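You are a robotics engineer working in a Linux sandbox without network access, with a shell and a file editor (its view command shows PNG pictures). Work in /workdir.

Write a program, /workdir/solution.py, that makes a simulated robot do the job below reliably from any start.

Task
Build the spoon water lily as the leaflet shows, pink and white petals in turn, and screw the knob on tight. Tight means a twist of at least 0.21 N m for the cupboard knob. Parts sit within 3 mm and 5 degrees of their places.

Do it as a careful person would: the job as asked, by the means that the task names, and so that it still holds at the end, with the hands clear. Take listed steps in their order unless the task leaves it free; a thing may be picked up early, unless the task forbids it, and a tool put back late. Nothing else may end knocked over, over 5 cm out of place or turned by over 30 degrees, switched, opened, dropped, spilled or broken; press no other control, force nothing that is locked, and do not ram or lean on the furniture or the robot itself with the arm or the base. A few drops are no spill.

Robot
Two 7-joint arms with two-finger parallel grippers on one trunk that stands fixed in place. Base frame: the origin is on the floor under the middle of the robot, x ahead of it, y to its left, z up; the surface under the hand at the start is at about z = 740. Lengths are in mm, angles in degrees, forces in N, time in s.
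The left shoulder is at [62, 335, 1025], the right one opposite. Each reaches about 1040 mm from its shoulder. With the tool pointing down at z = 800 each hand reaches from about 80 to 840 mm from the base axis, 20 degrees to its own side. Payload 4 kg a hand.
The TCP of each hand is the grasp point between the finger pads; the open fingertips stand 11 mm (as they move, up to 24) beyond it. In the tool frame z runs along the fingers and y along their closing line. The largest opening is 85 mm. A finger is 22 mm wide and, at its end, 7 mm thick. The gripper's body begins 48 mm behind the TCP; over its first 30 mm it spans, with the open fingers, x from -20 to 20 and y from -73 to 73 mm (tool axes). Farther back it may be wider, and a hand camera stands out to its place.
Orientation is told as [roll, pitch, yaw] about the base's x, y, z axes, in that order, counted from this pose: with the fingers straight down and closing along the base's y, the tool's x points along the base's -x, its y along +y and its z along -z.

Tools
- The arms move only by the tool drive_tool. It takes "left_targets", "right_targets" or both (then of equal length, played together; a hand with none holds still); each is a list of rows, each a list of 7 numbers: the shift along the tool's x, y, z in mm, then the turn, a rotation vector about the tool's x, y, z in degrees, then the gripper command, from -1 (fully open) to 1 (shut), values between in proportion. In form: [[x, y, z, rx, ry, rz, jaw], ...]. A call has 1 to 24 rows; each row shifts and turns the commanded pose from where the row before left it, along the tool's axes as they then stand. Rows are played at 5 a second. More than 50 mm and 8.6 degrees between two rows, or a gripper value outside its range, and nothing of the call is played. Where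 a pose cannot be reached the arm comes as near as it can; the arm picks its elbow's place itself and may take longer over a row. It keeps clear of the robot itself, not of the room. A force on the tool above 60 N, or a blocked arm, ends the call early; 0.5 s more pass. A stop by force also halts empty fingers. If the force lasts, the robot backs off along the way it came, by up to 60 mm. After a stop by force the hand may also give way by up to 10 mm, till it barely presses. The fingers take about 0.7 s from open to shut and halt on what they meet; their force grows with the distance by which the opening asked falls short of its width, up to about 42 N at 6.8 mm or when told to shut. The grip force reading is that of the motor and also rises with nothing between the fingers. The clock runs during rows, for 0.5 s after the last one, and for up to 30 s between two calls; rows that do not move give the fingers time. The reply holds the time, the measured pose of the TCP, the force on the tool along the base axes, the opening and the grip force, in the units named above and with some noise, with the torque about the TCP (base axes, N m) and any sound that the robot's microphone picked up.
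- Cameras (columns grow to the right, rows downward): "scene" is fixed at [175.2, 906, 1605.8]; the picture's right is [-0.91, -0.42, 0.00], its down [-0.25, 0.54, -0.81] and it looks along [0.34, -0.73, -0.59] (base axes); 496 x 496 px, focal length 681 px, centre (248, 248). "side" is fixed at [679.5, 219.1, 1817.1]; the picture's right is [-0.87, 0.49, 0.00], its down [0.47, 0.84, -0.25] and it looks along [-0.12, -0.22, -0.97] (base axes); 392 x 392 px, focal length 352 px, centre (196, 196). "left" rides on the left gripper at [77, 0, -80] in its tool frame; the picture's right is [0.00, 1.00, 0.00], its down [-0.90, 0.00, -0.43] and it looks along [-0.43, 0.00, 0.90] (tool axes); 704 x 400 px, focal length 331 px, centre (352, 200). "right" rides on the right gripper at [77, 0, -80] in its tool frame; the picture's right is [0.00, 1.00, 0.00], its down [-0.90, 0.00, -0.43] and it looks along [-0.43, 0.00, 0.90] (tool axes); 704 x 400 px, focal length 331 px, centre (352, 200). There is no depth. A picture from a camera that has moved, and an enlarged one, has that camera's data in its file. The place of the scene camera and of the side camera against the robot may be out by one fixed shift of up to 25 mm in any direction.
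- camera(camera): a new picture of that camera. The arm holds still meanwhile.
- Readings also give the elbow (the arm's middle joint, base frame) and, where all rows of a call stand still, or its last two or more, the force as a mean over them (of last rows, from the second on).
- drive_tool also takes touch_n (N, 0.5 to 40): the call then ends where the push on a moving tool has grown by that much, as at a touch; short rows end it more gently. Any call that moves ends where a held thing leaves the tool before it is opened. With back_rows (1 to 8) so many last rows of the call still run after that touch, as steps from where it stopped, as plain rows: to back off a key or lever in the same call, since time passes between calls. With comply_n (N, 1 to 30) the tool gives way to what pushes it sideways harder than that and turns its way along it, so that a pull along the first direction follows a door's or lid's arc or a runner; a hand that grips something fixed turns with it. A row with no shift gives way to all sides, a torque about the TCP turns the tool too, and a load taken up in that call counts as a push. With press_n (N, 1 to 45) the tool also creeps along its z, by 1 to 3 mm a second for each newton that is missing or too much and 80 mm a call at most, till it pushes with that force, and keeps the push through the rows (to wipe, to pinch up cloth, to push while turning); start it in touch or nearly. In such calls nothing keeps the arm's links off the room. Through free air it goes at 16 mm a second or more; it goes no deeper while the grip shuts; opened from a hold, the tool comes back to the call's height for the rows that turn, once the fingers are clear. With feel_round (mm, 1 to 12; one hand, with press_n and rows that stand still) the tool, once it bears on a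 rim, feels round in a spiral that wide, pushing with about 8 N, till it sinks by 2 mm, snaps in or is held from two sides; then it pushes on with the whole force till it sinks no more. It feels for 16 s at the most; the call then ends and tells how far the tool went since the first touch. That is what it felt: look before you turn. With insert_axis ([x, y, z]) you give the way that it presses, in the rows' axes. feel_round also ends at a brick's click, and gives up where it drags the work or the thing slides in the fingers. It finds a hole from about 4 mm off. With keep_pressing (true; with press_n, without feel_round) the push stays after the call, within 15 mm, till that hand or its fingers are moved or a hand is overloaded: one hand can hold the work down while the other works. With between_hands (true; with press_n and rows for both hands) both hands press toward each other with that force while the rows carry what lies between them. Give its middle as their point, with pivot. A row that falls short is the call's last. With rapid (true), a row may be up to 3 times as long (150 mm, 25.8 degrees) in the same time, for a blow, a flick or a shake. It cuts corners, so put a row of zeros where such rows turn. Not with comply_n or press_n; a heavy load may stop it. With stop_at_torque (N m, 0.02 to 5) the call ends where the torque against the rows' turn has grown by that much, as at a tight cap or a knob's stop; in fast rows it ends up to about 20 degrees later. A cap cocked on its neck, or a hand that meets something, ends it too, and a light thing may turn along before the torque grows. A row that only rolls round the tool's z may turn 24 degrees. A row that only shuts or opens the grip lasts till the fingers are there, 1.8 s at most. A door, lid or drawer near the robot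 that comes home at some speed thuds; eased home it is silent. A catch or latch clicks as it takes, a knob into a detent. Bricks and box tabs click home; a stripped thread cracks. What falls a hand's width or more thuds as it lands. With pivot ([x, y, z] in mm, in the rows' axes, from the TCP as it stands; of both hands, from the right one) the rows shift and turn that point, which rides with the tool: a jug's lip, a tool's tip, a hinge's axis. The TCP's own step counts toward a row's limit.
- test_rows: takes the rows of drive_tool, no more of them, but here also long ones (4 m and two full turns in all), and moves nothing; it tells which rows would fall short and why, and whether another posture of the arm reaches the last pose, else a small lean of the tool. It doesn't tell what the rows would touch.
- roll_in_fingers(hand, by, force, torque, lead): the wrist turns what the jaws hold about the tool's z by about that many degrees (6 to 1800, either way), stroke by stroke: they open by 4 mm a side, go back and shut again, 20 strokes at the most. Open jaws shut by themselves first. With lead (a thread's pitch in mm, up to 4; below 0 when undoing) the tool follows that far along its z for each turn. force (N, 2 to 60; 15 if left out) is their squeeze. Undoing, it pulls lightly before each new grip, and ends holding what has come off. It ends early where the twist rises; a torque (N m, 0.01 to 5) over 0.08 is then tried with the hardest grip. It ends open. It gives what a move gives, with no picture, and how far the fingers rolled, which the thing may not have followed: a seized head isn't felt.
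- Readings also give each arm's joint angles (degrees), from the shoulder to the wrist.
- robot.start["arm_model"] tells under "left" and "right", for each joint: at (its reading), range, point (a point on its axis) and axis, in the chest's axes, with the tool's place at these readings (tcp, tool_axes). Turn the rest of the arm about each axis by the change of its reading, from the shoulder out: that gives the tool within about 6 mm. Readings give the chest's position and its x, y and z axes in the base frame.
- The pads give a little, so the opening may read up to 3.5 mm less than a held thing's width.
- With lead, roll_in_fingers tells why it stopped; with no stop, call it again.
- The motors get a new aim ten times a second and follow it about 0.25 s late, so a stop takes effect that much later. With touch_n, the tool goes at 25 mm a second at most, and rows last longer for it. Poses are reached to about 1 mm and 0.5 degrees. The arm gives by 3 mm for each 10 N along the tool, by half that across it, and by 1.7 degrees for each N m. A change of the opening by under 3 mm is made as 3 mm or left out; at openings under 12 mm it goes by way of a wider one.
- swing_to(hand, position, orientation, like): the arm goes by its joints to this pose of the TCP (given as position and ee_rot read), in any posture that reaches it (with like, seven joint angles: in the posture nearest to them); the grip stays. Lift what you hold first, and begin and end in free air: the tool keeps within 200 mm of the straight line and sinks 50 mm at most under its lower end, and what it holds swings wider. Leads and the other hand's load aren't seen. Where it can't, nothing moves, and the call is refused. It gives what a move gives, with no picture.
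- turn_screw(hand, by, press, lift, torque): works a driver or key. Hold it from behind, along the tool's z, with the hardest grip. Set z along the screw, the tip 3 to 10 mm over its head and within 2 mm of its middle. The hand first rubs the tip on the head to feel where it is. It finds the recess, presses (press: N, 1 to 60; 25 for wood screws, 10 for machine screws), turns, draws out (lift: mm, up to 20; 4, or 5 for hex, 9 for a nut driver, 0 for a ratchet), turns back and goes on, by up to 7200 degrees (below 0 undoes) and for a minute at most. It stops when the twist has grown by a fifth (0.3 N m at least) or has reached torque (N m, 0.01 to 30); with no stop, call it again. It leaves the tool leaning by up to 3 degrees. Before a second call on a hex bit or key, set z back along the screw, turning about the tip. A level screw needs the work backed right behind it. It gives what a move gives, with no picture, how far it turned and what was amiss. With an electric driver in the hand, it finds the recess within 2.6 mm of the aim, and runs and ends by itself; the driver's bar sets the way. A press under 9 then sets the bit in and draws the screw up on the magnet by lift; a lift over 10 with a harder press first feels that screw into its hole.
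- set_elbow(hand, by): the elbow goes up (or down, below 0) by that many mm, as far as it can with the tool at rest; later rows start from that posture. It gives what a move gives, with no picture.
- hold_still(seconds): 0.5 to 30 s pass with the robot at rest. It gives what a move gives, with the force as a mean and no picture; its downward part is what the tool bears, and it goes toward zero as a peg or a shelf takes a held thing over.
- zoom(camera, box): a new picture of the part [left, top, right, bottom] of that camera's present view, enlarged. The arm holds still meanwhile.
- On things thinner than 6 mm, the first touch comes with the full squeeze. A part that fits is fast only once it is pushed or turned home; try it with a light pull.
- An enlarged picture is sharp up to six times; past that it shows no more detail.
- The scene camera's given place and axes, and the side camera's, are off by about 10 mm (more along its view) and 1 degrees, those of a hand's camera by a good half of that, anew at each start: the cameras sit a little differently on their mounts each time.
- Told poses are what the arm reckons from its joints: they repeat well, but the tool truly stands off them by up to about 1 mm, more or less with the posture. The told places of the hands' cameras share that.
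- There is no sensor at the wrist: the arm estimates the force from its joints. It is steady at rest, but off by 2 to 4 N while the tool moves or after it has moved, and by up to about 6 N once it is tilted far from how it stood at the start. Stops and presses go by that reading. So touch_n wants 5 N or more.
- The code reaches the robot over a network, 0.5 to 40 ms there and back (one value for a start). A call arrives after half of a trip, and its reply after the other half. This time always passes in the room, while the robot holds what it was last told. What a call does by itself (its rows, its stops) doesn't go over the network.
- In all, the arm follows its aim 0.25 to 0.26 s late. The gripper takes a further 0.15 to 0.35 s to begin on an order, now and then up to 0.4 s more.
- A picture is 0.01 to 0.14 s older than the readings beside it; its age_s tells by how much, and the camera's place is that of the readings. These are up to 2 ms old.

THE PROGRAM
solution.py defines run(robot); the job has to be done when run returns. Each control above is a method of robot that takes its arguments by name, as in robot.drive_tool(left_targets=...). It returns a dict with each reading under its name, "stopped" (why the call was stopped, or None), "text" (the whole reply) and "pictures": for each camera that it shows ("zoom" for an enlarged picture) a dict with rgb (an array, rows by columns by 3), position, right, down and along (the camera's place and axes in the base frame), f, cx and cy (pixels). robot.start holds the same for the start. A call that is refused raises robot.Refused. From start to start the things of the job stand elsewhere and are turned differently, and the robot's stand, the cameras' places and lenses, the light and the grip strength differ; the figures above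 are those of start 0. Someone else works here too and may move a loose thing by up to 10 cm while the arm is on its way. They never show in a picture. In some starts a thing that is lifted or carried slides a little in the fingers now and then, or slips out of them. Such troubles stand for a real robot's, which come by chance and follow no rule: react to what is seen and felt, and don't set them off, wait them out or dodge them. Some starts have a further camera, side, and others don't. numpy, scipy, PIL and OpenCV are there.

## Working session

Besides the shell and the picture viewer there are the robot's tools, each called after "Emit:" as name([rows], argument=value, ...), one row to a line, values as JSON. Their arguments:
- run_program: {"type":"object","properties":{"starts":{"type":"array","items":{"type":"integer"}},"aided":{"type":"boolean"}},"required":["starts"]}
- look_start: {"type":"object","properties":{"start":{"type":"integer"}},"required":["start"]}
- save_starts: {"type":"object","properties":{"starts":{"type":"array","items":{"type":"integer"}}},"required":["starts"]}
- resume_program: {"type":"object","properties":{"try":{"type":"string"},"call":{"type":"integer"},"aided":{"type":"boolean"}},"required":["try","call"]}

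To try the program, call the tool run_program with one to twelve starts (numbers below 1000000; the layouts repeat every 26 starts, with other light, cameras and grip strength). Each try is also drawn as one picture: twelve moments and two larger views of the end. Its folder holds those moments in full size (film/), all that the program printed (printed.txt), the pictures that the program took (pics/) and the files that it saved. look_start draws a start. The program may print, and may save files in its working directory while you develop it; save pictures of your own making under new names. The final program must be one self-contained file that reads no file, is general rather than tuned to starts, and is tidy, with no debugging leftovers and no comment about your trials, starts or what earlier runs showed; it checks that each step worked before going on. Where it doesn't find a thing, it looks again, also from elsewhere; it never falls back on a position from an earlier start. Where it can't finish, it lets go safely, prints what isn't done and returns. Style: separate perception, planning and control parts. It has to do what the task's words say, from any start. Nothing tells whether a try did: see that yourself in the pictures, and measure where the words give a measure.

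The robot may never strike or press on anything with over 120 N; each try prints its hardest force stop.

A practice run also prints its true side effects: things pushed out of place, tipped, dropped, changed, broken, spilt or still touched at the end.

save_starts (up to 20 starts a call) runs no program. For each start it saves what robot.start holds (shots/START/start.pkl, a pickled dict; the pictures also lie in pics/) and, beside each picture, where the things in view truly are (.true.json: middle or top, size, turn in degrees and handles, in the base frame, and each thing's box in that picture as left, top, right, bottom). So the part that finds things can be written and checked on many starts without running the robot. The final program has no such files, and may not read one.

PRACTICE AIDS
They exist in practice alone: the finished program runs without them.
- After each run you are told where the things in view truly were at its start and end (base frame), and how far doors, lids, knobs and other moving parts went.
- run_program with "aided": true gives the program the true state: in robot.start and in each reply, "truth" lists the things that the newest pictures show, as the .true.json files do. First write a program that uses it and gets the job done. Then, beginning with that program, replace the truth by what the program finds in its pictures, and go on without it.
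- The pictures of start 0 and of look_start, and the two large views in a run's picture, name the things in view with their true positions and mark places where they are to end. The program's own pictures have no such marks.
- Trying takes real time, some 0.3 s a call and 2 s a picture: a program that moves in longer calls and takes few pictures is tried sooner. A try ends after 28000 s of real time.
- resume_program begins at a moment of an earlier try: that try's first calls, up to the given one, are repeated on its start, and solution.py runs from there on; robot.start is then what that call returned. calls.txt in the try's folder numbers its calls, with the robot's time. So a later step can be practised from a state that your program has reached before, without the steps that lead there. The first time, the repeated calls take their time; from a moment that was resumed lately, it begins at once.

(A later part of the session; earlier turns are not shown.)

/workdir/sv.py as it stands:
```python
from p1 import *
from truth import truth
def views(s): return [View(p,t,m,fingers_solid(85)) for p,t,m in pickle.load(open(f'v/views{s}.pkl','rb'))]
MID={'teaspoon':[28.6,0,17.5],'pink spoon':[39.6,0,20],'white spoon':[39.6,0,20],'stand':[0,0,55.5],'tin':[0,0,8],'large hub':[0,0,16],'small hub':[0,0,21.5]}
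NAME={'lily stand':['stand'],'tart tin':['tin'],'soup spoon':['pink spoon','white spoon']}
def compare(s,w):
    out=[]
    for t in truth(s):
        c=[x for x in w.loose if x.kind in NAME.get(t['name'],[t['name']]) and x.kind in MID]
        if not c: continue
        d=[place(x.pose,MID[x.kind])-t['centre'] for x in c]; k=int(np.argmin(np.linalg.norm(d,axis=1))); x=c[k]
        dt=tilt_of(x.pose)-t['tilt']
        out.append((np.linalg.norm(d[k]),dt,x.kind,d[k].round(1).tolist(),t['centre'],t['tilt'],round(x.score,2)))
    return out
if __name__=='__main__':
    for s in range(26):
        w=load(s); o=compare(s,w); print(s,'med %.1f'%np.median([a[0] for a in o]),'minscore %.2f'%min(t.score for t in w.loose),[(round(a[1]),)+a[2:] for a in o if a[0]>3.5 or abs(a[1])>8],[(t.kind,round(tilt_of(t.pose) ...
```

```bash
cd /workdir && cat src/h_skills.py
```

```text
# ======================================================================================
# Control: getting about and looking round
# ======================================================================================

class Mover:
    """Moves one hand at a time over the table; the other one waits at its side."""

    # for each hand: y of the camera, and y of the middle of its picture
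    STATIONS = {"right": ((-390, -465), (-220, -240), (-40, -40)), "left": ((470, 520), (280, 295), (100, 100))}
    # height, yaw, and the angles aside and up at which a thing shows
    ORBIT = ((245, 90, 0, 0), (245, 80, 28, 12), (420, 0, 0, 15), (245, 0, 28, 12), (245, 0, -28, 12),
             (245, -75, 0, 15))

    def __init__(self, robot):
        readings, self.world = dict(robot.start), World()
        self.hands = {name: Hand(robot, name, readings, self.world.ground) for name in PARKED}
        self.hand = self.hands["left"]
        self.planner = Planner(self.world, {name: hand.arm for name, hand in self.hands.items()})

    def router(self):
        body = hand_points(round(self.hand.opening), True)
        if self.world.held:
            body = np.vstack([body, self.world.held.points])
        return Router(self.hand.arm, body, self.planner.heights())

    def rise(self):
        """Lifts the hand to cruising height."""
        top = self.router().overhead([self.hand.pose])
        self.hand.move(top[0] if top else raised(self.hand.pose, 60))

    def travel(self, *path):
        """Brings the hand to cruising height over the beginning of a path."""
        self.rise()
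        router = self.router()
        top = router.overhead(path)
        postures = top and router.swings(self.hand.posture, top[1])
        expect(postures, "the arm finds no way there", NoWay)
        for posture in postures[:-1]:
            self.hand.swing(posture)
        self.hand.swing(postures[-1], top[0])

    def lower(self, tool):
        self.hand.move(tool, pace=10, touch_n=14)

    def go_to_best(self, tools, costs=0.0):
        """Goes to the best of some poses in the free air; returns whether it reaches any."""
        for tool in itertools.islice(self.router().ranked(tools, self.hand.posture, costs), 4):
            with contextlib.suppress(NoWay):
                self.travel(tool)
                return True
        return False

    def park(self):
        place_at_side = shift(PARKED[self.hand.name])
        if np.linalg.norm((place_at_side - self.hand.pose)[:3, 3]) > 10:
            tools = [place_at_side @ turn(Z, yaw) @ TOOL_DOWN for yaw in (90 * self.hand.side, 180)]
            expect(self.go_to_best(tools), "the hand can't be parked")

    def use(self, name):
        if name != self.hand.name:
            self.park()
            self.hand = self.hands[name]

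    def station_view(self, y, middle):
        camera = camera_pose([520, y, TABLE + 410], [600, middle, TABLE], self.hand.side * Y)
        self.travel(camera @ inverse(CAMERA_MOUNT))
        return self.hand.look_sharply()

    def calibrate(self):
        """Measures where the camera sits on the hand, by looking at one thing with the wrist turned many ways."""
        def awkwardness(thing):
            return (np.linalg.norm(thing.centre[:2] - [540, 200 * self.hand.side]) / 800 - thing.score
                    + sum(same_place(thing, other) for other in tried) + (tilt_of(thing.pose) > 90))

        tried = []
        for station in self.STATIONS[self.hand.name][1:] * 2:
            view = self.station_view(*station)
            found = [thing for thing, _ in sightings(view, ["pink spoon", "teaspoon", "large hub", "small hub"], [])]
            if found:
                tried.append(min(found, key=awkwardness))
                if self.calibrate_on(tried[-1]):
                    return
        raise Setback(f"the {self.hand.name} camera could not be calibrated")

    def calibrate_on(self, thing):
        hand, marks, miss = self.hand, [], np.inf
        for height, yaw, aside, up in self.ORBIT:
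            if self.go_to_best([looking_down(thing.centre, height, hand.side * yaw - 90, hand.side * aside, up)]):
                view = hand.look(thing.points, 25)
                guesses = [shift(offset) @ thing.pose for offset in corners((-10, 0, 10), (-10, 0, 10), [0])]
                fit = best_fit(thing.solid, guesses, [view], [8, 8, 8, 2, 2, 4], (3, 1.5, 0.8, 0.4, 0.3))
                if fit.score > FOUND:
                    seen = inverse(view.camera) @ fit.pose
                    marks.append((view.tool, place(seen, centre_of(thing.kind))))
                    hand.mount, miss = fit_mount(marks)
                    thing.pose = view.tool @ hand.mount @ seen
        if len(marks) < len(self.ORBIT) - 1 or miss > 0.7:
            hand.mount = CAMERA_MOUNT
        return hand.mount is not CAMERA_MOUNT

    def survey(self):
        views = []
        for name, stations in self.STATIONS.items():
            self.use(name)
            self.rise()
            self.hand.grip(WIDEST)
            if self.hand.mount is CAMERA_MOUNT:
                self.calibrate()
            views += [self.station_view(*station) for station in stations]
        self.world.survey(views)

    def view_over(self, point, height=290.0, side=None):
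        """A sharp view of a point from about straight above, or from a side; None if there is none."""
        self.rise()
        if not self.world.held:
            self.hand.grip(WIDEST)
        inward = unit((self.hand.arm.shoulder - point) * [1, 1, 0])
        top = point + height * Z + (0 if side is None else place(turn(Z, side), 0.45 * height * X))
        options = list(itertools.product((0, 60, 120, 200), range(0, 360, 45)))
        tools = [camera_pose(top + back * inward, point, turn(Z, yaw)[:3, 0]) @ turn(X, -10) @ inverse(CAMERA_MOUNT)
                 for back, yaw in options]
        return self.hand.look_sharply() if self.go_to_best(tools, np.array(options)[:, 0] / 200) else None

    def look_over(self, point, height=290.0, sides=(90, -90)):
        """Brings what is known of a place up to date, with the hand on its side of the table."""
        if not self.world.held and point[1] * self.hand.side < -150:
            self.use("left" if point[1] > 0 else "right")
        views = [self.view_over(point, height, side) for side in sides]
        if any(views):
            self.world.review([view for view in views if view])

    def load(self):
        """The held thing as something that may stand before the lens."""
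        held = self.world.held
        return [(held.solid, self.hand.pose @ held.pose)] if held else []

    def find_lily(self):
        for side in (None, 180, 90, -90):
            view = self.view_over(self.world.crown.centre, 330, side)
            if view and self.world.follow_lily([view], self.load()):
                return
        raise Setback("the lily is nowhere to be seen")


# ======================================================================================
# Control: taking parts, building them in and putting them down
# ======================================================================================

class Handler(Mover):
    HOVER, NEAR = 35.0, 13.0
    TIGHT = 0.21                # N m

    def __init__(self, robot):
        super().__init__(robot)
        self.grasp = None
        self.firm = False       # whether the present hold is good for building the thing in
        self.gripped = None     # how the held thing sat in the fingers when it last slid or was taken
        self.aim = None         # the tool's pose for the grasp or the seat at hand
        self.lost_at = None     # where a thing was last known to be
        self.twist = 0.0        # what the knob has been tightened with

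    def obstacles(self, *without):
        """All that may hide something from the camera at present."""
        return as_obstacles(self.world.others(*without)) + ([] if self.world.held in without else self.load())

    def lose(self, thing, why):
        self.lost_at = thing.centre
        self.world.loose.remove(thing)
        raise Setback(f"the {thing.kind} {why}")

    def reach_for(self, pick):
        """Brings the fingertips to just before a thing."""
        self.use(pick.hand)
        hand, world, thing, grasp = self.hand, self.world, pick.thing, pick.grasp
        planned, self.aim = self.planner.pick_cost(hand.name, thing, grasp), thing.pose @ grasp.tool
        self.rise()
        hand.grip(grasp.opening)
        self.travel(raised(thing.pose @ grasp.tool, self.HOVER), thing.pose @ grasp.tool)
        self.lost_at = thing.centre
        world.review([hand.look()])
        expect(thing in world.loose, f"the {thing.kind} is no longer where it was")
        self.close_in(thing, grasp)
        expect(self.planner.pick_cost(hand.name, thing, grasp) < max(planned + 1, Planner.DETOUR),
               f"there is less room round the {thing.kind} than it seemed")
        hand.settle(grasp.backed(thing.pose @ grasp.tool, 8), fingertip(grasp.width) * Z)

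    def seize(self, pick):
        self.reach_for(pick)
        hand, thing, grasp = self.hand, pick.thing, pick.grasp
        hand.line(thing.pose @ grasp.tool, pace=2, still=1, touch_n=7)
        if np.linalg.norm((hand.pose - thing.pose @ grasp.tool)[:3, 3]) > 2.5:
            self.lose(thing, "can't be reached: the fingers met something")
        hand.grip(0)
        if not -6 < hand.opening - grasp.width < 2.5 or hand.opening < 1.5:
            hand.grip(grasp.opening)
            hand.move(grasp.backed(hand.pose, self.NEAR))
            self.lose(thing, "is not between the fingers as it should be")
        self.world.loose.remove(thing)

    def take(self, pick):
        self.seize(pick)
        self.grasp, self.firm, self.gripped = pick.grasp, pick.grasp.firm, inverse(self.hand.pose) @ pick.thing.pose
        self.world.held, self.lost_at = Thing(pick.thing.kind, self.gripped), None
        self.hand.move(raised(self.hand.pose, self.HOVER), pace=15)
        self.aim = None
        self.check_hold()

    def drag(self, pick):
        """Moves a thing over the table: pulls the stand by its rod, or pushes a spoon with the shut fingers."""
        hand, thing = self.hands[pick.hand], pick.thing
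        if thing.kind == "stand":
            self.seize(pick)
            hand.line(shift(pick.pull) @ hand.pose, pace=3, still=2)
            hand.grip(pick.grasp.opening)
        else:
            self.reach_for(pick)
            hand.move(thing.pose @ pick.grasp.tool, pace=2, still=1, touch_n=7)
            self.world.loose.remove(thing)
            hand.line(shift(pick.pull) @ thing.pose @ pick.grasp.tool, pace=4, touch_n=9)
            hand.line(shift(-5 * unit(pick.pull)) @ hand.pose, pace=5, touch_n=9)
            self.planner.failures[hand.name].append(self.aim)
        self.aim, self.lost_at = None, thing.centre + pick.pull
        hand.move(raised(hand.pose, 2 * self.HOVER if pick.grasp.width else self.HOVER), pace=10)

    def close_in(self, thing, grasp):
        """Comes down to just before a thing, measuring it on the way."""
        self.lower(raised(grasp.backed(thing.pose @ grasp.tool, self.NEAR), self.HOVER - self.NEAR))
        views = [self.hand.look(thing.points, 10)]
        seen = refit_lying(thing, views[0], views, (2, 1, 0.5, 0.3), self.world.others(thing))
        if seen.score < FOUND:
            self.lose(thing, "is no longer where it was")
        if "spoon" in thing.kind and gap_between(thing, seen.pose) > 8 and (
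                grasp.width or np.linalg.norm(seen.centre - thing.centre) > 6):
            thing.pose = seen.pose
            raise Setback(f"the {thing.kind} lies otherwise than it seemed")
        if not grasp.width:
            thing.pose = shift((seen.centre - thing.centre) * [1, 1, 0]) @ thing.pose
            return self.lower(grasp.backed(thing.pose @ grasp.tool, self.NEAR))
        thing.pose = seen.pose if "spoon" in thing.kind else shift((seen.pose - thing.pose)[:3, 3]) @ thing.pose
        self.lower(grasp.backed(thing.pose @ grasp.tool, self.NEAR))
        views.append(self.hand.look(thing.points))
        if fit_solid(thing.solid, thing.pose, views[1:], lying_slack(thing.kind, 1), (1, 0.5),
                     self.obstacles(thing)).score < 0.35:
            self.lose(thing, "is no longer where it was")
        thing.pose = fit_solid(thing.solid, thing.pose, views, lying_slack(thing.kind, 1.5), (1.5, 0.7, 0.4, 0.3),
                               self.obstacles(thing)).pose

    def check_hold(self):
        """Measures how the held thing sits in the fingers. If it has slid and little of it shows,
        the hold is no longer trusted."""
        hand, held = self.hand, self.world.held
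        views, others = [hand.look(place(hand.pose, held.points), 8)], self.obstacles(held)
        expect(self.is_holding(), f"the {held.kind} has slipped out")
        slack, blurs = [1, 1, 1, 3, 3, 3] if "spoon" in held.kind else [2, 2, 2, 3, 4, 3], (2, 1, 0.5, 0.3)
        fit = fit_solid(held.solid, hand.pose @ self.gripped, views, slack, blurs, others)
        if fit.score < 0.6:
            tips = shift(0, 0, fingertip(self.grasp.width) - 3)
            guesses = [hand.pose @ shift(x, 0, z) @ tips @ turn(Y, angle) @ inverse(tips) @ self.gripped
                       for x, z, angle in itertools.product((-5, 0, 5), (-5, 0, 5), range(-24, 25, 12))]
            other = best_fit(held.solid, guesses, views, [2, 2, 2, 3, 4, 3], blurs, others)
            fit = other if other.score > fit.score + 0.15 and other.count > 0.75 * fit.count else fit
        held.pose = inverse(hand.pose) @ fit.pose
        slid = gap_between(held, self.gripped)
        if fit.score < 0.45 or (slid > 5 and fit.count < 60):
            self.firm = False
        elif slid > 2.5 and fit.count >= 60:
            self.gripped = held.pose

    def is_holding(self):
        return self.hand.opening > max(self.grasp.width - 7, 1.0)

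    def tool_for(self, seat, height=0.0):
        return raised(seat.pose, height) @ inverse(self.world.held.pose)

    def height_over(self, seat):
        return (self.hand.pose @ self.world.held.pose - seat.pose)[2, 3]

    def choose_seat(self, seats):
        return self.planner.best_seat(self.hand.name, self.world.held, self.grasp.width, seats)

    def let_go(self, rise):
        """Opens the fingers and backs away; returns the thing at the place where it was left."""
        hand, thing = self.hand, Thing(self.world.held.kind, self.hand.pose @ self.world.held.pose)
        hand.grip(max(self.grasp.width + 6, 14))
        self.world.held, self.lost_at = None, thing.centre
        hand.move(self.grasp.backed(hand.pose, self.NEAR), pace=5)
        hand.move(raised(hand.pose, rise - self.NEAR), pace=15)
        return thing

    def put_down(self, wanted):
        """Lays the held thing on a free spot, so that it can be taken anew for a wanted seat."""
        kind = self.world.held.kind
        seat = next(filter(None, map(self.choose_seat, self.planner.resting_seats(kind, wanted))), None)
        expect(seat, f"there is no place to put the {kind} down")
        self.travel(self.tool_for(seat, seat.rise), self.tool_for(seat))
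        self.lower(self.tool_for(seat, seat.rise))
        self.check_hold()
        if not self.hand.line(self.tool_for(seat, 10), pace=5, touch_n=10):
            self.hand.line(self.tool_for(seat, 0.3), pace=2, still=1, touch_n=6)
        self.let_go(self.HOVER)

    def peek(self, seat):
        """Looks past the held thing at the place where it is to go in."""
        hand, base, router = self.hand, seat.base, self.router()
        top = router.overhead([self.tool_for(seat, seat.rise), self.tool_for(seat)])
        expect(top, "the arm finds no way to the lily")
        mouth = place(seat.pose, ring(5, seat.entry, 8))
        body = place(base.pose, base.solid.pieces[0].points[::3]) + 3 * Z
        offsets = np.vstack([np.zeros(3), *(ring(radius, 0, 8) for radius in (30, 55, 80))])
        costs = []
        for offset in offsets:
            view = hand.view_from(hand.lens, shift(offset) @ top[0])
            others = [(self.world.held.solid, view.tool @ self.world.held.pose)]
            costs.append(np.linalg.norm(offset) / 150 - 2 * view.shows(body, others, 3).mean()
                         - 2 * view.shows(mouth, others + as_obstacles(self.world.built("large hub", "small hub")), -0.5).mean())
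        expect(self.go_to_best([shift(offset) @ top[0] for offset in offsets], np.array(costs)),
               "the arm finds no way to the lily")
        view = hand.look(base.points, 10)
        self.measure_base(base, [view], 3.0)

    def measure_base(self, base, views, doubt):
        slack = doubt * np.array([1, 1, 0.3, 0.05, 0.05, 1.5])
        fit = fit_solid(base.solid, base.pose, views, slack, (doubt, 1, 0.5, 0.3), self.obstacles(base))
        if fit.score < 0.45:
            self.find_lily()
            raise Setback(f"the {base.kind} is not where it was")
        self.world.move_lily(base, fit.pose)

    def seat_now(self, slots):
        """The best seat for the held part, rather in one of these slots."""
        seats = seats_for(self.world.held.kind, self.world)
        for seat in seats:
            seat.cost = 0.0 if seat.slot in slots else 3.0
        return self.choose_seat(seats)

    def build_in(self, wanted):
        """Puts the held part into the lily; returns whether it can be brought there as it is held."""
        slots = [seat.slot for seat in wanted]
        seat = self.seat_now(slots)
        if seat:
            self.peek(seat)
            self.check_hold()
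            seat = self.seat_now([seat.slot])
        if not seat or not self.firm or (self.world.held.kind == "knob" and not self.holds_squarely()):
            return False
        self.aim = self.tool_for(seat)
        self.approach(seat)
        seat = self.insert(seat)
        if self.world.held.kind == "knob":
            self.screw_on()
        else:
            self.confirm(self.let_go(self.HOVER), seat)
        return True

    def holds_squarely(self):
        """Whether the held part's axis is that of the tool."""
        pose = self.world.held.pose
        return abs(pose[0, 3]) < 1.5 and abs(pose[0, 2]) < np.sin(np.radians(4))

    def approach(self, seat):
        hover = self.tool_for(seat, seat.rise)
        top = self.router().overhead([hover, self.tool_for(seat)])
        expect(top, "the arm finds no way to the lily")
        if np.linalg.norm(rotation_vector(inverse(self.hand.pose) @ top[0])) < 15:
            self.hand.move(top[0], pace=20)
        else:
            self.travel(hover, self.tool_for(seat))
        self.lower(hover)

    def insert(self, seat):
        """Brings the held part down into its seat; returns that seat as last measured."""
        hand, held, base = self.hand, self.world.held, seat.base
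        for attempt in range(3):
            self.check_hold()
            expect(self.firm, f"the {held.kind} has slid in the fingers")
            if seat.slot is not None:
                self.measure_base(base, [hand.look(base.points)], 1.0)
                seat = slot_seat(base, seat.slot)
            hand.move(self.tool_for(seat, seat.entry + 3), pace=10, touch_n=10)
            hand.settle(self.tool_for(seat, seat.entry + 3), held.pose[:3, 3])
            hand.line(self.tool_for(seat, -4), pace=3, touch_n=7)
            expect(self.is_holding(), f"the {held.kind} has slipped out")
            if attempt and self.height_over(seat) > 1.5:
                hand.play([[0] * 6] * 5, press_n=8, feel_round=3, insert_axis=hand.downward)
            if self.height_over(seat) < 1.5:
                return seat
            hand.move(raised(hand.pose, seat.rise - self.height_over(seat)), pace=8)
        self.firm = False
        raise Setback(f"the {held.kind} does not go in")

    def confirm(self, thing, seat):
        """Checks that a part has stayed in its seat, if need be from other sides as well."""
        views, enough = [self.hand.look(thing.points)], 0.68 if "spoon" in thing.kind else FOUND
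        for side in (None, 90, -90):
            fit = fit_solid(thing.solid, seat.pose, views[-2:], [1.5, 1.5, 1.5, 2, 3, 3], (2, 1, 0.5, 0.3),
                            self.obstacles())
            off = inverse(seat.pose) @ fit.pose
            if fit.score > enough and np.linalg.norm(off[:3, 3]) < 3 and tilt_of(off) < 6:
                thing.pose = fit.pose if seat.slot is not None else seat.pose @ turn(Z, heading(off[:, 0]))
                self.world.lily.append(thing)
                self.aim = self.lost_at = None
                return
            views.append(self.view_over(thing.centre, 220, side) or views[-1])
        if fit.score > enough:
            self.world.loose.append(Thing(thing.kind, fit.pose))
        raise Setback(f"the {thing.kind} does not sit in its place")

    def screw_on(self):
        """Turns the knob down its thread and tightens it. The hand is set square anew after every two turns."""
        hand, square, turns, twists = self.hand, self.hand.pose, 0.0, [0.0]
        while max(twists) < self.TIGHT + 0.03 and len(twists) < 5 and turns < 24:
            angle, stopped = hand.roll(by=720, force=15, torque=0.3, lead=KNOB_LEAD)
            turns += angle / 360
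            hand.grip(self.grasp.opening)
            hand.move(raised(square, -min(turns * KNOB_LEAD, KNOB_TRAVEL)) @ turn(Z, -40), touch_n=12)
            if stopped or turns * KNOB_LEAD > KNOB_TRAVEL + 3:
                twists.append(self.tighten())
        self.twist, self.aim = max(twists), None
        self.world.lily.append(self.let_go(self.HOVER))
        self.lost_at = None

    def tighten(self):
        """Turns the knob on with the hardest grip, by one of its lobes at the most; returns the greatest twist,
        taken as a mean over some steps and set against that of the same steps in the free air."""
        twists, means = self.hand.twists(2.0), []
        free = np.mean(list(itertools.islice(twists, 10)))
        self.hand.grip(0)
        expect(self.is_holding(), "the knob has come off")
        borne = list(itertools.islice(twists, 7))
        while len(borne) < 24 and max(means, default=0) < self.TIGHT + 0.07:
            borne.append(next(twists))
            means.append(np.mean(borne[-8:]) - free)
        self.hand.grip(self.grasp.opening)
        return max(means)
```

```bash
cd /workdir && cat src/i_job.py src/g_hand.py src/e_arm.py src/f_route.py
```

```text
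# ======================================================================================
# The job
# ======================================================================================

class GiveUp(Exception):
    """The job can't be finished."""


class Job(Handler):
    """The leaflet's steps in their order."""

    PATIENCE = 14               # moves and tries for one part
    VANTAGES = [np.array([x, y, TABLE]) for y in (-450, -150, 150, 450) for x in (400, 720)]

    def lacking(self, kinds):
        return [kind for kind in kinds if len(self.world.built(kind)) < LOOKS[kind].count]

    def next_kinds(self):
        return next(filter(None, map(self.lacking, STEPS)), [])

    def do(self):
        while self.next_kinds():
            self.persist(self.advance)
        if self.twist < self.TIGHT:
            raise GiveUp("the knob does not get tight")

    def persist(self, step):
        """Repeats a step till it tells that it has worked."""
        for _ in range(self.PATIENCE):
            try:
                if step():
                    return
            except Setback as setback:
                print(f"Trying again: {setback}.")
                self.recover()
        raise GiveUp("a step keeps failing")

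    def recover(self):
        self.hand.rest(1.0)
        if self.aim is not None:
            self.planner.failures[self.hand.name].append(self.aim)
            self.aim = None
        if self.world.held and not self.is_holding():
            self.lost_at = place(self.hand.pose, self.world.held.centre) * [1, 1, 0] + (TABLE + 10) * Z
            self.world.held = None

    def advance(self):
        """One move toward the next part's being built in; returns whether it is."""
        world = self.world
        if self.next_kinds() == ["tin"] and self.planner.stand_pick(world.crown):
            world.loose.append(world.lily.pop())
        kinds = self.next_kinds()
        if world.held:
            return self.deliver(seats_for(world.held.kind, world) if world.held.kind in kinds else [])
        self.find(kinds)
        pick = self.planner.stand_pick(world.lying("stand")[0]) if kinds == ["stand"] else self.choose_pick(kinds)
        if not pick:
            world.lily.append(world.lying("stand")[0])
            world.loose.remove(world.crown)
            return True
        if pick.pull is not None:
            self.drag(pick)
            return False
        self.take(pick)
        self.firm &= pick.direct
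        return self.deliver(pick.seats)

    def deliver(self, wanted):
        """Builds the held part in, or else puts it down at a better place."""
        if wanted and self.firm and self.build_in(wanted):
            return True
        self.put_down(wanted)
        return False

    def choose_pick(self, kinds):
        pick = ((self.world.built("large hub") and self.planner.clearing_pick())
                or self.planner.next_pick(kinds, self.hand.name))
        if not pick:
            self.lose(self.world.lying(*kinds)[0], "can't be taken as it seems to lie")
        return pick

    def find(self, kinds):
        """Looks for what has been lost, and makes sure that all parts of these kinds are known."""
        def lacks(some):
            return sorted(set(some) & set(self.world.missing()))

        if self.world.ground.edges is None:
            self.survey()
        if self.lost_at is not None:
            for point in [self.lost_at, *(self.lost_at + ring(130, 0, 4))]:
                if lacks(PARTS):
                    self.look_over(point)
            self.lost_at = None
        for point in self.world.ground.unknown_places()[:4] + self.VANTAGES:
            if lacks(kinds):
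                self.look_over(point, 340.0)
        if lacks(kinds):
            self.world.vanished.clear()
            self.survey()
        if lacks(kinds):
            raise GiveUp(f"a {lacks(kinds)[0]} is nowhere to be seen")

    def withdraw(self):
        """Puts down what the hand holds, and clears the table; returns whether that is done."""
        if self.world.held:
            self.put_down([])
        self.park()
        return True


def run(robot):
    job = Job(robot)
    try:
        job.do()
        print(f"The lily is built, and its knob is tightened with about {job.twist:.2f} N m.")
    except GiveUp as reason:
        print(f"Stopped: {reason}. Not built in: {', '.join(job.lacking(PARTS)) or 'nothing'}.")
    try:
        job.persist(job.withdraw)
    except GiveUp:
        print("The hand could not be brought to its side.")


# ======================================================================================
# Control: one hand's moves, grip and camera
# ======================================================================================

class Setback(Exception):
    """A step has not worked; the job may go on after a new look."""


class NoWay(Setback):
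    """The arm can't get to where it is wanted."""


def expect(condition, otherwise, setback=Setback):
    if not condition:
        raise setback(otherwise)


class Hand:
    """One arm of the robot, as it last reported itself."""

    GIVE = 1.7                  # degrees for each N m

    def __init__(self, robot, name, readings, ground):
        self.robot, self.name, self.readings = robot, name, readings
        self.arm = Arm(robot.start, name, ground)
        self.mount, self.side = CAMERA_MOUNT, np.sign(PARKED[name][1])
        self.jaw = 1 - 2 * min(self.opening / WIDEST, 1)
        self.lens = robot.start["pictures"][name]

    def reading(self, what):
        return self.readings[f"{self.name}_{what}"]

    @property
    def pose(self):
        return pose_from_reading(self.reading("position"), self.reading("ee_rot"))

    @property
    def posture(self):
        return np.array(self.reading("joint angles"))

    @property
    def opening(self):
        return float(self.reading("width"))

    @property
    def force(self):
        return np.array(self.reading("force"))

    @property
    def downward(self):
        """Straight down, in the tool's axes."""
        return (-self.pose[2, :3]).tolist()

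    def call(self, control, **arguments):
        reply = getattr(self.robot, control)(**arguments)
        self.readings.update(reply)
        return reply

    def play(self, rows, **options):
        """Plays rows of six numbers with the present grip; returns why they were stopped, if so."""
        rows = [[*map(float, row), self.jaw] for row in rows]
        for first in range(0, len(rows), 24):
            reply = self.call("drive_tool", **{f"{self.name}_targets": rows[first:first + 24]}, **options)
            if reply["stopped"]:
                return reply["stopped"]
        return None

    def line(self, target, pace=30.0, still=0, **options):
        """Moves the tool straight to a pose, by at most pace mm a row, then rests some rows."""
        way = inverse(self.pose) @ target
        count = int(max(np.linalg.norm(way[:3, 3]) / pace, np.linalg.norm(rotation_vector(way)) / 7)) + 1
        stations = [blend(np.eye(4), way, k / count) for k in range(count + 1)]
        steps = [inverse(a) @ b for a, b in zip(stations, stations[1:])]
        return self.play([[*step[:3, 3], *rotation_vector(step)] for step in steps] + [[0] * 6] * still, **options)

    def settle(self, target, point=(0, 0, 0), tolerance=0.4):
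        """Corrects the tool's pose till a point that rides on it is where the target puts it."""
        for _ in range(5):
            miss = np.linalg.norm(place(self.pose, point) - place(target, point))
            if miss < tolerance and np.linalg.norm(rotation_vector(inverse(self.pose) @ target)) < 0.6:
                break
            self.line(blend(self.pose, target, 1.0 if miss > 2 else 0.75), pace=10, still=2)

    def move(self, target, **options):
        """A straight move that should meet nothing."""
        if np.linalg.norm(target - self.pose) > 0.05:
            stopped = self.line(target, **options)
            expect(not stopped, f"a move was stopped: {stopped}")

    def swing(self, posture, target=None, halvings=3):
        """Goes by the joints to a posture, in shorter swings if need be."""
        target = self.arm.forward(posture[None])[0][0] if target is None else target
        position, orientation = reading_from_pose(target)
        try:
            stopped = self.call("swing_to", hand=self.name, position=position, orientation=orientation,
                                like=posture.tolist())["stopped"]
            expect(not stopped, f"a swing was stopped: {stopped}")
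        except self.robot.Refused as refusal:
            expect(halvings, f"a swing was refused: {refusal}", NoWay)
            self.swing((self.posture + posture) / 2, None, halvings - 1)
            self.swing(posture, target, halvings - 1)

    def rest(self, seconds=0.5):
        self.call("hold_still", seconds=seconds)

    def grip(self, opening):
        jaw = float(np.clip(1 - 2 * opening / WIDEST, -1, 1))
        if jaw != self.jaw:
            self.jaw = jaw
            self.play([[0] * 6])

    def roll(self, **arguments):
        """Turns what is between the fingers stroke by stroke; returns how far, and why that stopped, if so."""
        reply = self.call("roll_in_fingers", hand=self.name, **arguments)
        self.jaw = 1 - 2 * self.opening / WIDEST
        return abs(reply["fingers rolled"]), reply["stopped"]

    def twists(self, step):
        """Rolls the wrist on by steps; after each, yields the torque against it. That is the mean of two rough
        measures, the arm's own estimate and how far it gives, and has an offset."""
        aim = self.pose
        while True:
            self.play([[0, 0, 0, 0, 0, step]] + [[0] * 6] * 2)
            aim = aim @ turn(Z, step)
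            behind = rotation_vector(inverse(self.pose) @ aim)[2]
            yield (behind / self.GIVE - self.pose[:3, 2] @ self.reading("ft_torque")) / 2

    def view_from(self, picture, tool=None):
        return View(picture, self.pose if tool is None else tool, self.mount, fingers_solid(round(self.opening)))

    def look(self, points=None, margin=6.0):
        """A picture of the hand's camera, enlarged on the given points with a margin in mm."""
        self.rest()
        whole = self.view_from(self.lens)
        if points is not None:
            pixels = np.clip(whole.project(points), 0, whole.size)
            span = np.ptp(pixels, axis=0) + 2 * margin * whole.scale_at(np.mean(points, axis=0))
            size = whole.size * max((span / whole.size).max(), 1 / 6)
            if size[0] < 0.9 * whole.size[0]:
                first = np.clip((pixels.min(0) + pixels.max(0) - size) / 2, 0, whole.size - size)
                box = [*first.tolist(), *(first + size).tolist()]
                return self.view_from(self.robot.zoom(camera=self.name, box=box)["pictures"]["zoom"])
        return self.view_from(self.robot.camera(camera=self.name)["pictures"][self.name])

    def look_sharply(self):
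        """The whole picture of the hand's camera, put together from enlarged quarters."""
        self.rest()
        picture = self.robot.camera(camera=self.name)["pictures"][self.name]
        height, width = np.array(picture["rgb"].shape[:2]) // 2
        boxes = [np.array([left, top, left + width, top + height]).tolist() for top in (0, height) for left in (0, width)]
        tiles = [self.robot.zoom(camera=self.name, box=box)["pictures"]["zoom"] for box in boxes]
        return self.view_from(sharpened(picture, tiles))


# ======================================================================================
# Planning: the arms' postures
# ======================================================================================

class Arm:
    """The kinematics of one arm, for many postures at once."""

    ELBOW_TWISTS = (0.0, -15.0, 15.0, -30.0, 30.0, -50.0, 50.0)
    MARGINS = np.array([8.0, 8.0, 8.0, 5.0, 8.0, 4.0, 5.0])
    LEAST_BENDS = {1: -30.0, 3: 20.0, 5: 12.0}     # of the shoulder, the elbow and the wrist

    def __init__(self, start, hand, ground):
        self.ground, model = ground, start["arm_model"][hand]
        chest = frame(np.array(start["chest axes"]).T, start["chest position"])
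        self.points, self.axes = place(chest, model["point"]), unit(np.array(model["axis"]) @ chest[:3, :3].T)
        self.tool = chest @ frame(np.array(model["tool_axes"]).T, model["tcp"])
        tool, points, axes, _ = self.forward(-np.array([model["at"]]))
        self.tool, self.points, self.axes = tool[0], points[0], axes[0]
        self.low, self.high = np.array(model["range"]).T + [self.MARGINS, -self.MARGINS]
        self.low[list(self.LEAST_BENDS)] = list(self.LEAST_BENDS.values())
        self.shoulder = self.points[1]
        self.wrist = place(inverse(self.tool), self.points[5])
        self.links = np.linalg.norm(self.points[[3, 5]] - self.points[[1, 3]], axis=1)

    def forward(self, postures, joints=7):
        """Tool poses, the joints' points and axes, and the turn that the first joints make."""
        moved = np.tile(np.eye(4), (len(postures), 1, 1))
        points, axes = [], []
        for point, axis, angles in list(zip(self.points, self.axes, np.radians(postures).T))[:joints]:
            points.append(moved[:, :3, :3] @ point + moved[:, :3, 3])
            axes.append(moved[:, :3, :3] @ axis)
            cross = np.cross(np.eye(3), axis)
            angles = angles[:, None, None]
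            moved[:, :3, :3] = moved[:, :3, :3] @ (np.eye(3) + np.sin(angles) * cross
                                                   + (1 - np.cos(angles)) * cross @ cross)
            moved[:, :3, 3] = points[-1] - moved[:, :3, :3] @ point
        return moved @ self.tool, np.stack(points, 1), np.stack(axes, 1), moved

    def solve(self, poses, twists):
        """Elbow-up postures for the poses with the third joint given; NaN where there is none."""
        wrists = poses[:, :3, :3] @ self.wrist + poses[:, :3, 3]
        reach = wrists - self.shoulder
        upper, fore = self.links
        bend = np.arccos(np.clip(((reach ** 2).sum(1) - upper ** 2 - fore ** 2) / (2 * upper * fore), -1, 0.98))
        lean = (np.arctan2(np.hypot(reach[:, 0], reach[:, 1]), reach[:, 2])
                - np.arctan2(fore * np.sin(bend), upper + fore * np.cos(bend)))
        signs = np.sign(self.axes[:, 2])
        postures = np.zeros((len(poses), 7))
        postures[:, [0, 1, 3]] = np.degrees([signs[0] * np.arctan2(reach[:, 1], reach[:, 0]), lean, bend]).T
        postures[:, 2] = twists
        for _ in range(7):
            _, points, axes, moved = self.forward(postures, 4)
            wrist = moved[:, :3, :3] @ self.points[5] + moved[:, :3, 3]
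            slopes = np.cross(axes, wrist[:, None] - points)[:, [0, 1, 3]]
            steps = np.linalg.solve(slopes @ slopes.transpose(0, 2, 1) + 25 * np.eye(3),
                                    slopes @ (wrists - wrist)[..., None])[..., 0]
            postures[:, [0, 1, 3]] += np.degrees(np.clip(steps, -0.4, 0.4))
        rest = moved[:, :3, :3].transpose(0, 2, 1) @ poses[:, :3, :3] @ self.tool[:3, :3].T
        postures[:, 4] = signs[4] * np.degrees(np.arctan2(rest[:, 1, 2], rest[:, 0, 2]))
        postures[:, 5] = np.degrees(np.arccos(np.clip(rest[:, 2, 2], -1, 1)))
        postures[:, 6] = signs[6] * np.degrees(np.arctan2(rest[:, 2, 1], -rest[:, 2, 0]))
        good = (np.linalg.norm(wrists - wrist, axis=1) < 1) & (self.room(postures) > 0).all(1)
        return np.where(good[:, None], postures, np.nan)

    def room(self, postures):
        return np.minimum(postures - self.low, self.high - postures)

    def wall_room(self, postures):
        """How far the forearm's axis is from what may hang on the walls."""
        joints = self.forward(postures, 6)[1]
        return self.ground.room_by_walls(np.linspace(joints[:, 3], joints[:, 5], 4)).min(0)

    def strain(self, postures):
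        """It grows toward the joints' limits, with the elbow's twist and near the walls."""
        strain = (np.maximum(1 - self.room(postures) / 15, 0) ** 2).sum(1) + np.abs(postures[:, 2]) / 50
        valid = np.isfinite(strain)
        strain[valid] += (np.maximum(110 - self.wall_room(postures[valid]), 0) / 18) ** 2
        return strain

    def postures_along(self, paths):
        """For each short path of tool poses, the easiest postures that follow it, and their strain."""
        paths = np.array(paths)
        count, length, twists = len(paths), paths.shape[1], len(self.ELBOW_TWISTS)
        found = self.solve(np.repeat(paths, twists, axis=0).reshape(-1, 4, 4),
                           np.tile(np.repeat(self.ELBOW_TWISTS, length), count)).reshape(count, twists, length, 7)
        strain = self.strain(found.reshape(-1, 7)).reshape(found.shape[:3]).max(2)
        jumps = np.abs(np.diff(found, axis=2)).max((2, 3), initial=0)
        strain = np.where(jumps < 60, np.nan_to_num(strain, nan=np.inf), np.inf)
        best = strain.argmin(1)
        return found[np.arange(count), best], strain[np.arange(count), best]


# ======================================================================================
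# Planning: ways through the free air
# ======================================================================================

def camera_pose(eye, target, top):
    """Looking from the eye at the target, with the picture's top toward that side."""
    along = unit(np.array(target, float) - eye)
    right = unit(np.cross(along, top))
    return frame(np.c_[right, np.cross(along, right), along], eye)


def looking_down(point, height, yaw, aside=0.0, up=15.0):
    """The tool's pose with its camera straight over a point, which shows off the picture's middle."""
    return shift(point + height * Z) @ turn(Z, yaw) @ turn(X, 180 - up) @ turn(Y, aside) @ inverse(CAMERA_MOUNT)


class Router:
    """Ways for one hand. Its body is given by points in the tool's frame, a held thing's included."""

    CRUISE = TABLE + 135
    LIFT = np.array([0, -1.0, 0, 0, 0, 0, 0])
    FOLD = np.array([0, -1.0, 0, 1.5, 0, -0.5, 0])
    LONGEST_SWING = np.array([45, 45, 45, 45, 45, 45, 150])

    def __init__(self, arm, body, heights):
        self.arm, self.body, self.heights = arm, body, heights

    def line_is_free(self, first, last, margin):
        count = int(np.linalg.norm((last - first)[:3, 3]) / 8) + 1
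        return all(self.heights.clears(place(blend(first, last, k / count), self.body), margin)
                   for k in range(1, count + 1))

    def overhead(self, path):
        """The pose at cruising height that leads straight to a path, and the posture there; or None."""
        tool = path[0]
        rise = max(self.CRUISE - place(tool, self.body)[:, 2].min(), 0)
        inward = unit((self.arm.shoulder - tool[:3, 3]) * [1, 1, 0])
        tops = [shift(share * rise * (Z + slant * inward)) @ tool
                for share, slant in ((1, 0), (1, 0.2), (1, 0.5), (0.6, 0), (0.6, 0.5), (0.3, 0))]
        postures, strain = self.arm.postures_along([[top, *path] for top in tops])
        for k in np.argsort(strain + 0.5 * np.arange(len(tops))):
            if np.isfinite(strain[k]) and (k == 0 or self.line_is_free(tool, tops[k], Heights.TIGHT)):
                return tops[k], postures[k, 0]
        return None

    def swing_is_free(self, postures, margin):
        between = np.vstack([np.linspace(a, b, int(np.abs(b - a).max() / 2) + 2)
                             for a, b in zip(postures, postures[1:])])
        tools, joints, _, _ = self.arm.forward(between)
        bodies = self.body @ tools[:, :3, :3].transpose(0, 2, 1) + tools[:, None, :3, 3]
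        points = np.hstack([bodies, forearm_points(joints)])
        if margin == Heights.NONE:
            points = points[:, self.heights.clears(points[0, :, None], margin)]
        floor, room = min(self.CRUISE, *bodies[[0, -1], :, 2].min(1)) - 12, self.arm.wall_room(between)
        return (bodies[..., 2].min() > floor and room.min() > min(room[0], room[-1], 95) - 10
                and self.heights.clears(points, margin).all())

    def swings(self, first, last):
        """The postures through which the arm gets from one posture to another; or None."""
        plain = [[]] + [[first + size * way, last + size * way]
                        for size in (6, 12, 20, 30) for way in (self.LIFT, self.FOLD)]
        odd = [[(first + last) / 2 + size * way]
               for size, way in zip(np.linspace(5, 40, 200), np.random.default_rng(0).normal(size=(200, 7)))]
        for margin, detour in itertools.chain(itertools.product((Heights.WIDE, Heights.ROOMY, Heights.NONE), plain),
                                              itertools.product((Heights.ROOMY, Heights.NONE), odd)):
            postures = [first, *detour, last]
            if all((self.arm.room(posture) > -4).all() for posture in detour) and self.swing_is_free(postures, margin):
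                return [posture for a, b in zip(postures, postures[1:])
                        for posture in np.linspace(a, b, int((np.abs(b - a) / self.LONGEST_SWING).max()) + 2)[1:]]
        return None

    def ranked(self, tools, posture, costs=0.0):
        """Of some poses in the free air those that the arm reaches, the best first, weighing in the way there."""
        postures, strain = self.arm.postures_along(np.array(tools)[:, None])
        costs = costs + strain / 3 + np.nan_to_num(np.abs(postures[:, 0] - posture).max(1)) / 400
        return (tools[k] for k in np.argsort(costs)
                if np.isfinite(costs[k]) and self.heights.clears(place(tools[k], self.body), Heights.ROOMY))
```

```bash
cd /workdir && cat ed.py && cat u10.py && cat lg.py && cat ex18.py | head -30 && cat st.py
```

```text
def edit(p,*pairs):
    p='/workdir/src/'+p; s=open(p).read()
    for a,b in pairs:
        if isinstance(a,tuple): i=s.index(a[0]); j=s.index(a[1],i) if a[1] else len(s); s=s[:i]+b+s[j:]
        else: assert s.count(a)==1,(p,a,s.count(a)); s=s.replace(a,b)
    open(p,'w').write(s)
from sv import *
ims=[]
for s,i in pickle.load(open('v/cases.pkl','rb')):
    w=load(s); P=Planner(w,{h:Arm(start(s),h,w.ground) for h in('left','right')}); t=w.loose[i]
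    w.loose=[x for x in w.loose if x is t or x.kind not in (PARTS[1:5] if t.kind!='teaspoon' else PARTS[1:7])]
    st,=w.lying('stand'); w.loose.remove(st); w.lily.append(st)
    t0=time.time(); ps=P.pushes(t); t1=time.time()-t0; p=min(ps,key=lambda p:p.cost,default=None)
    r=P.relays(t,P.pick_costs(t,grasps_of(t.kind),P.heights(t)),[]); r=min(r,key=lambda p:p.cost,default=None)
    print(s,t.kind,'push',p and (round(p.cost,1),p.hand,p.pull.round(),gdesc(p)[-7:]),'%.0fs'%t1,'relay',r and (round(r.cost,1),gdesc(r)),flush=True)
    V=[v for v in views(s) if v.overlooks(t.centre[None])[0]]
    v=min(V,key=lambda v:np.linalg.norm(v.project(t.middle)-v.size/2)); u=v.project(t.middle); im=v.rgb[:,:,::-1].copy()
    if p:
        for sh,c in((0,(0,255,0)),(1,(255,0,0))): cv2.polylines(im,[v.project(place(shift(sh*p.pull)@t.pose@p.grasp.tool,corners([-11,11],[-7,7],[fingertip(0)])[[0,1,3,2]])).round().astype(np.int32)],True,c,2)
    im=cv2.getRectSubPix(im,(340,340),tuple(map(float,u))); cv2.putText(im,f'{s}',(2,14),0,.5,(0,0,255),1); ims.append(im)
while len(ims)%5: ims.append(ims[0]*0)
cv2.imwrite('v/kk.jpg',np.vstack([np.hstack(ims[i:i+5]) for i in range(0,len(ims),5)]))
import sys,re,glob
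# condensed log: one line a part
BRIEF='-b' in sys.argv
for d in [a for a in sys.argv[1:] if a!='-b']:
    print('==',d); out=''
    for l in open(d+'/log.txt'):
        m=re.match(r'\[(\d+) (\d+)s\]\s+(\S+)\s*(.*)',l)
        if not m: out+='\n'+l.rstrip()[:160]; continue
        n,t,w,r=m.groups(); sc=re.search(r'score (\S+)',r); sc=sc.group(1)[1:] if sc else ''
        v=lambda k:[float(x) for x in re.search(k+r'=\[([^\]]*)\]',r).group(1).split()]
        f=lambda a:','.join('%.1f'%x for x in a); N=lambda a:sum(x*x for x in a)**.5
        if w=='TAKE':
            q=re.match(r'(\w)\w+ (.*?) \[(.*?)\] yaw(\S+) tilt(\S+) pitch(\S+) roll(\S+) w(\S+) lean(\S+) (\S+) slot (\S+) cost (\S+)',r).groups()
            out+=f"\n{n} {q[0]} {q[1].split()[0]} ({','.join(x.split('.')[0] for x in q[2].split()[:2])}) t{float(q[4]):.0f} p{q[5]} l{q[8]}{' '+q[9]+' w'+q[7] if q[9]!='direct' else ''} s{q[10][0]} c{q[11]}"
        elif 'FAIL' in r: out+=f' {w}!{sc}'
        elif w in('close_in','check_hold','measure_base'):
            big=N(v('d'))>(3 if w=='close_in' else 1.8) or N(v('r'))>(8 if w=='close_in' else 3)
            if big or 'UNFIRM' in r or float('0'+sc)<.55: out+=(' UNFIRM' if 'UNFIRM' in r else '')+f" {w[:2]}{sc}[{f(v('d'))}|{f(v('r'))}]"
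        elif w=='insert': out+=f" in[{f(v('d'))}]"
        elif w=='confirm': out+=f" ok{sc}[{f(v('d'))}|{N(v('r')[:2]):.1f}]"
        elif w in('take','look_over','let_go','at') and not(w=='look_over' and "'" in r): pass
        elif w=='call':
            if 'touch' in r.split('stopped:')[1][:70] and "'touch_n': 7" in r: out+=' T'
            else: out+=f'\n     {n} call '+re.sub(r'\s+',' ',r)[:230]
        elif w=='review' and BRIEF and not re.search(r'(^|; )-|tilt(1[0-9][0-9]|[4-9][0-9])',r): pass
        elif w=='calibrate_on': out+='\n  cal '+re.sub(r'\s+',' ',r[r.index('tilt'):]).replace('np.float64','')
        else: out+=f'\n     {n} {t}s {w} '+re.sub(r'\s+',' ',r)[:170]
    L=out.strip('\n').split('\n')
    if BRIEF:
        plain=lambda l:re.fullmatch(r'\d+ \w \w+ \([^)]*\) t\d+ p\S+ l\d+ s\S c[0-2]\.\d( T| in\[[^]]*\]| ok\.[6-9]\d\[[^]]*\]| me\.\d+\[[^]]*\]| cl\.[6-9]\d\[[^]]*\])*',l) and ' ok' in l
        L=[l for l in L if not plain(l) and not(l.startswith('  cal') and 'True' in l) and 'roll_in_fingers' not in l and not re.search(r'(CLEAR|RELAY) w(8|10|31|52) s\S c[01]\.\d$',l) and not(' review ' in l and not re.search(r'(review|;) -|tilt(1[0-9][0-9]|[4-9][0-9])',l)) and not re.search(r'call drive_tool .{14} stopped: stopped in row \d+ .\w+ hand.: touch',l) and ' END ' not in l and not l.startswith(' in[')]
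    print('\n'.join(L))
STEPS=(["stand"],["tin"],["large hub"],["small hub"],["disc"],["knob"])
_sf=seats_for
def seats_for(kind,world):
    if kind!='small hub': return _sf(kind,world)
    stand,=world.built('stand'); entry=ROD_TOP-STACK[kind]
    return [Seat(shift(stand.pose[:3,3]+STACK[kind]*Z)@turn(Z,a),entry+12,entry,stand) for a in range(0,360,30)]
Planner.clearing_pick=lambda s:None
_so=Job.screw_on; _n=[0]
def _screw(s):
    _n[0]+=1
    if _n[0]==1:
        h=s.hand; foot=h.pose@s.world.held.pose
        h.move(raised(h.pose,6)); T=foot@turn(Y,9)@inverse(s.world.held.pose)
        h.move(raised(T,6)); h.line(raised(T,-4),pace=2,touch_n=7); _log('   tilted',_pd(h.pose))
    _so(s)
Job.screw_on=_screw
from dev import *
def state(f):
    S=pickle.load(open(f,'rb')); w=World(); w.fixed,w.loose,w.lily=([Thing(*t) for t in S[k]] for k in('fixed','loose','lily')); w.ground.heights=S['H'].astype(np.float32); w.ground.edges=S['E']
    if S['E'] is not None: w.ground.walls=S['E'][S['E'][:,2]<-450]
    return w,Planner(w,{h:Arm(S['start'],h,w.ground) for h in('left','right')}),S
def pd(p): return f"{p[:3,3].round(1)} yaw{heading(p[:,0]):.1f} tilt{tilt_of(p):.1f}"
```

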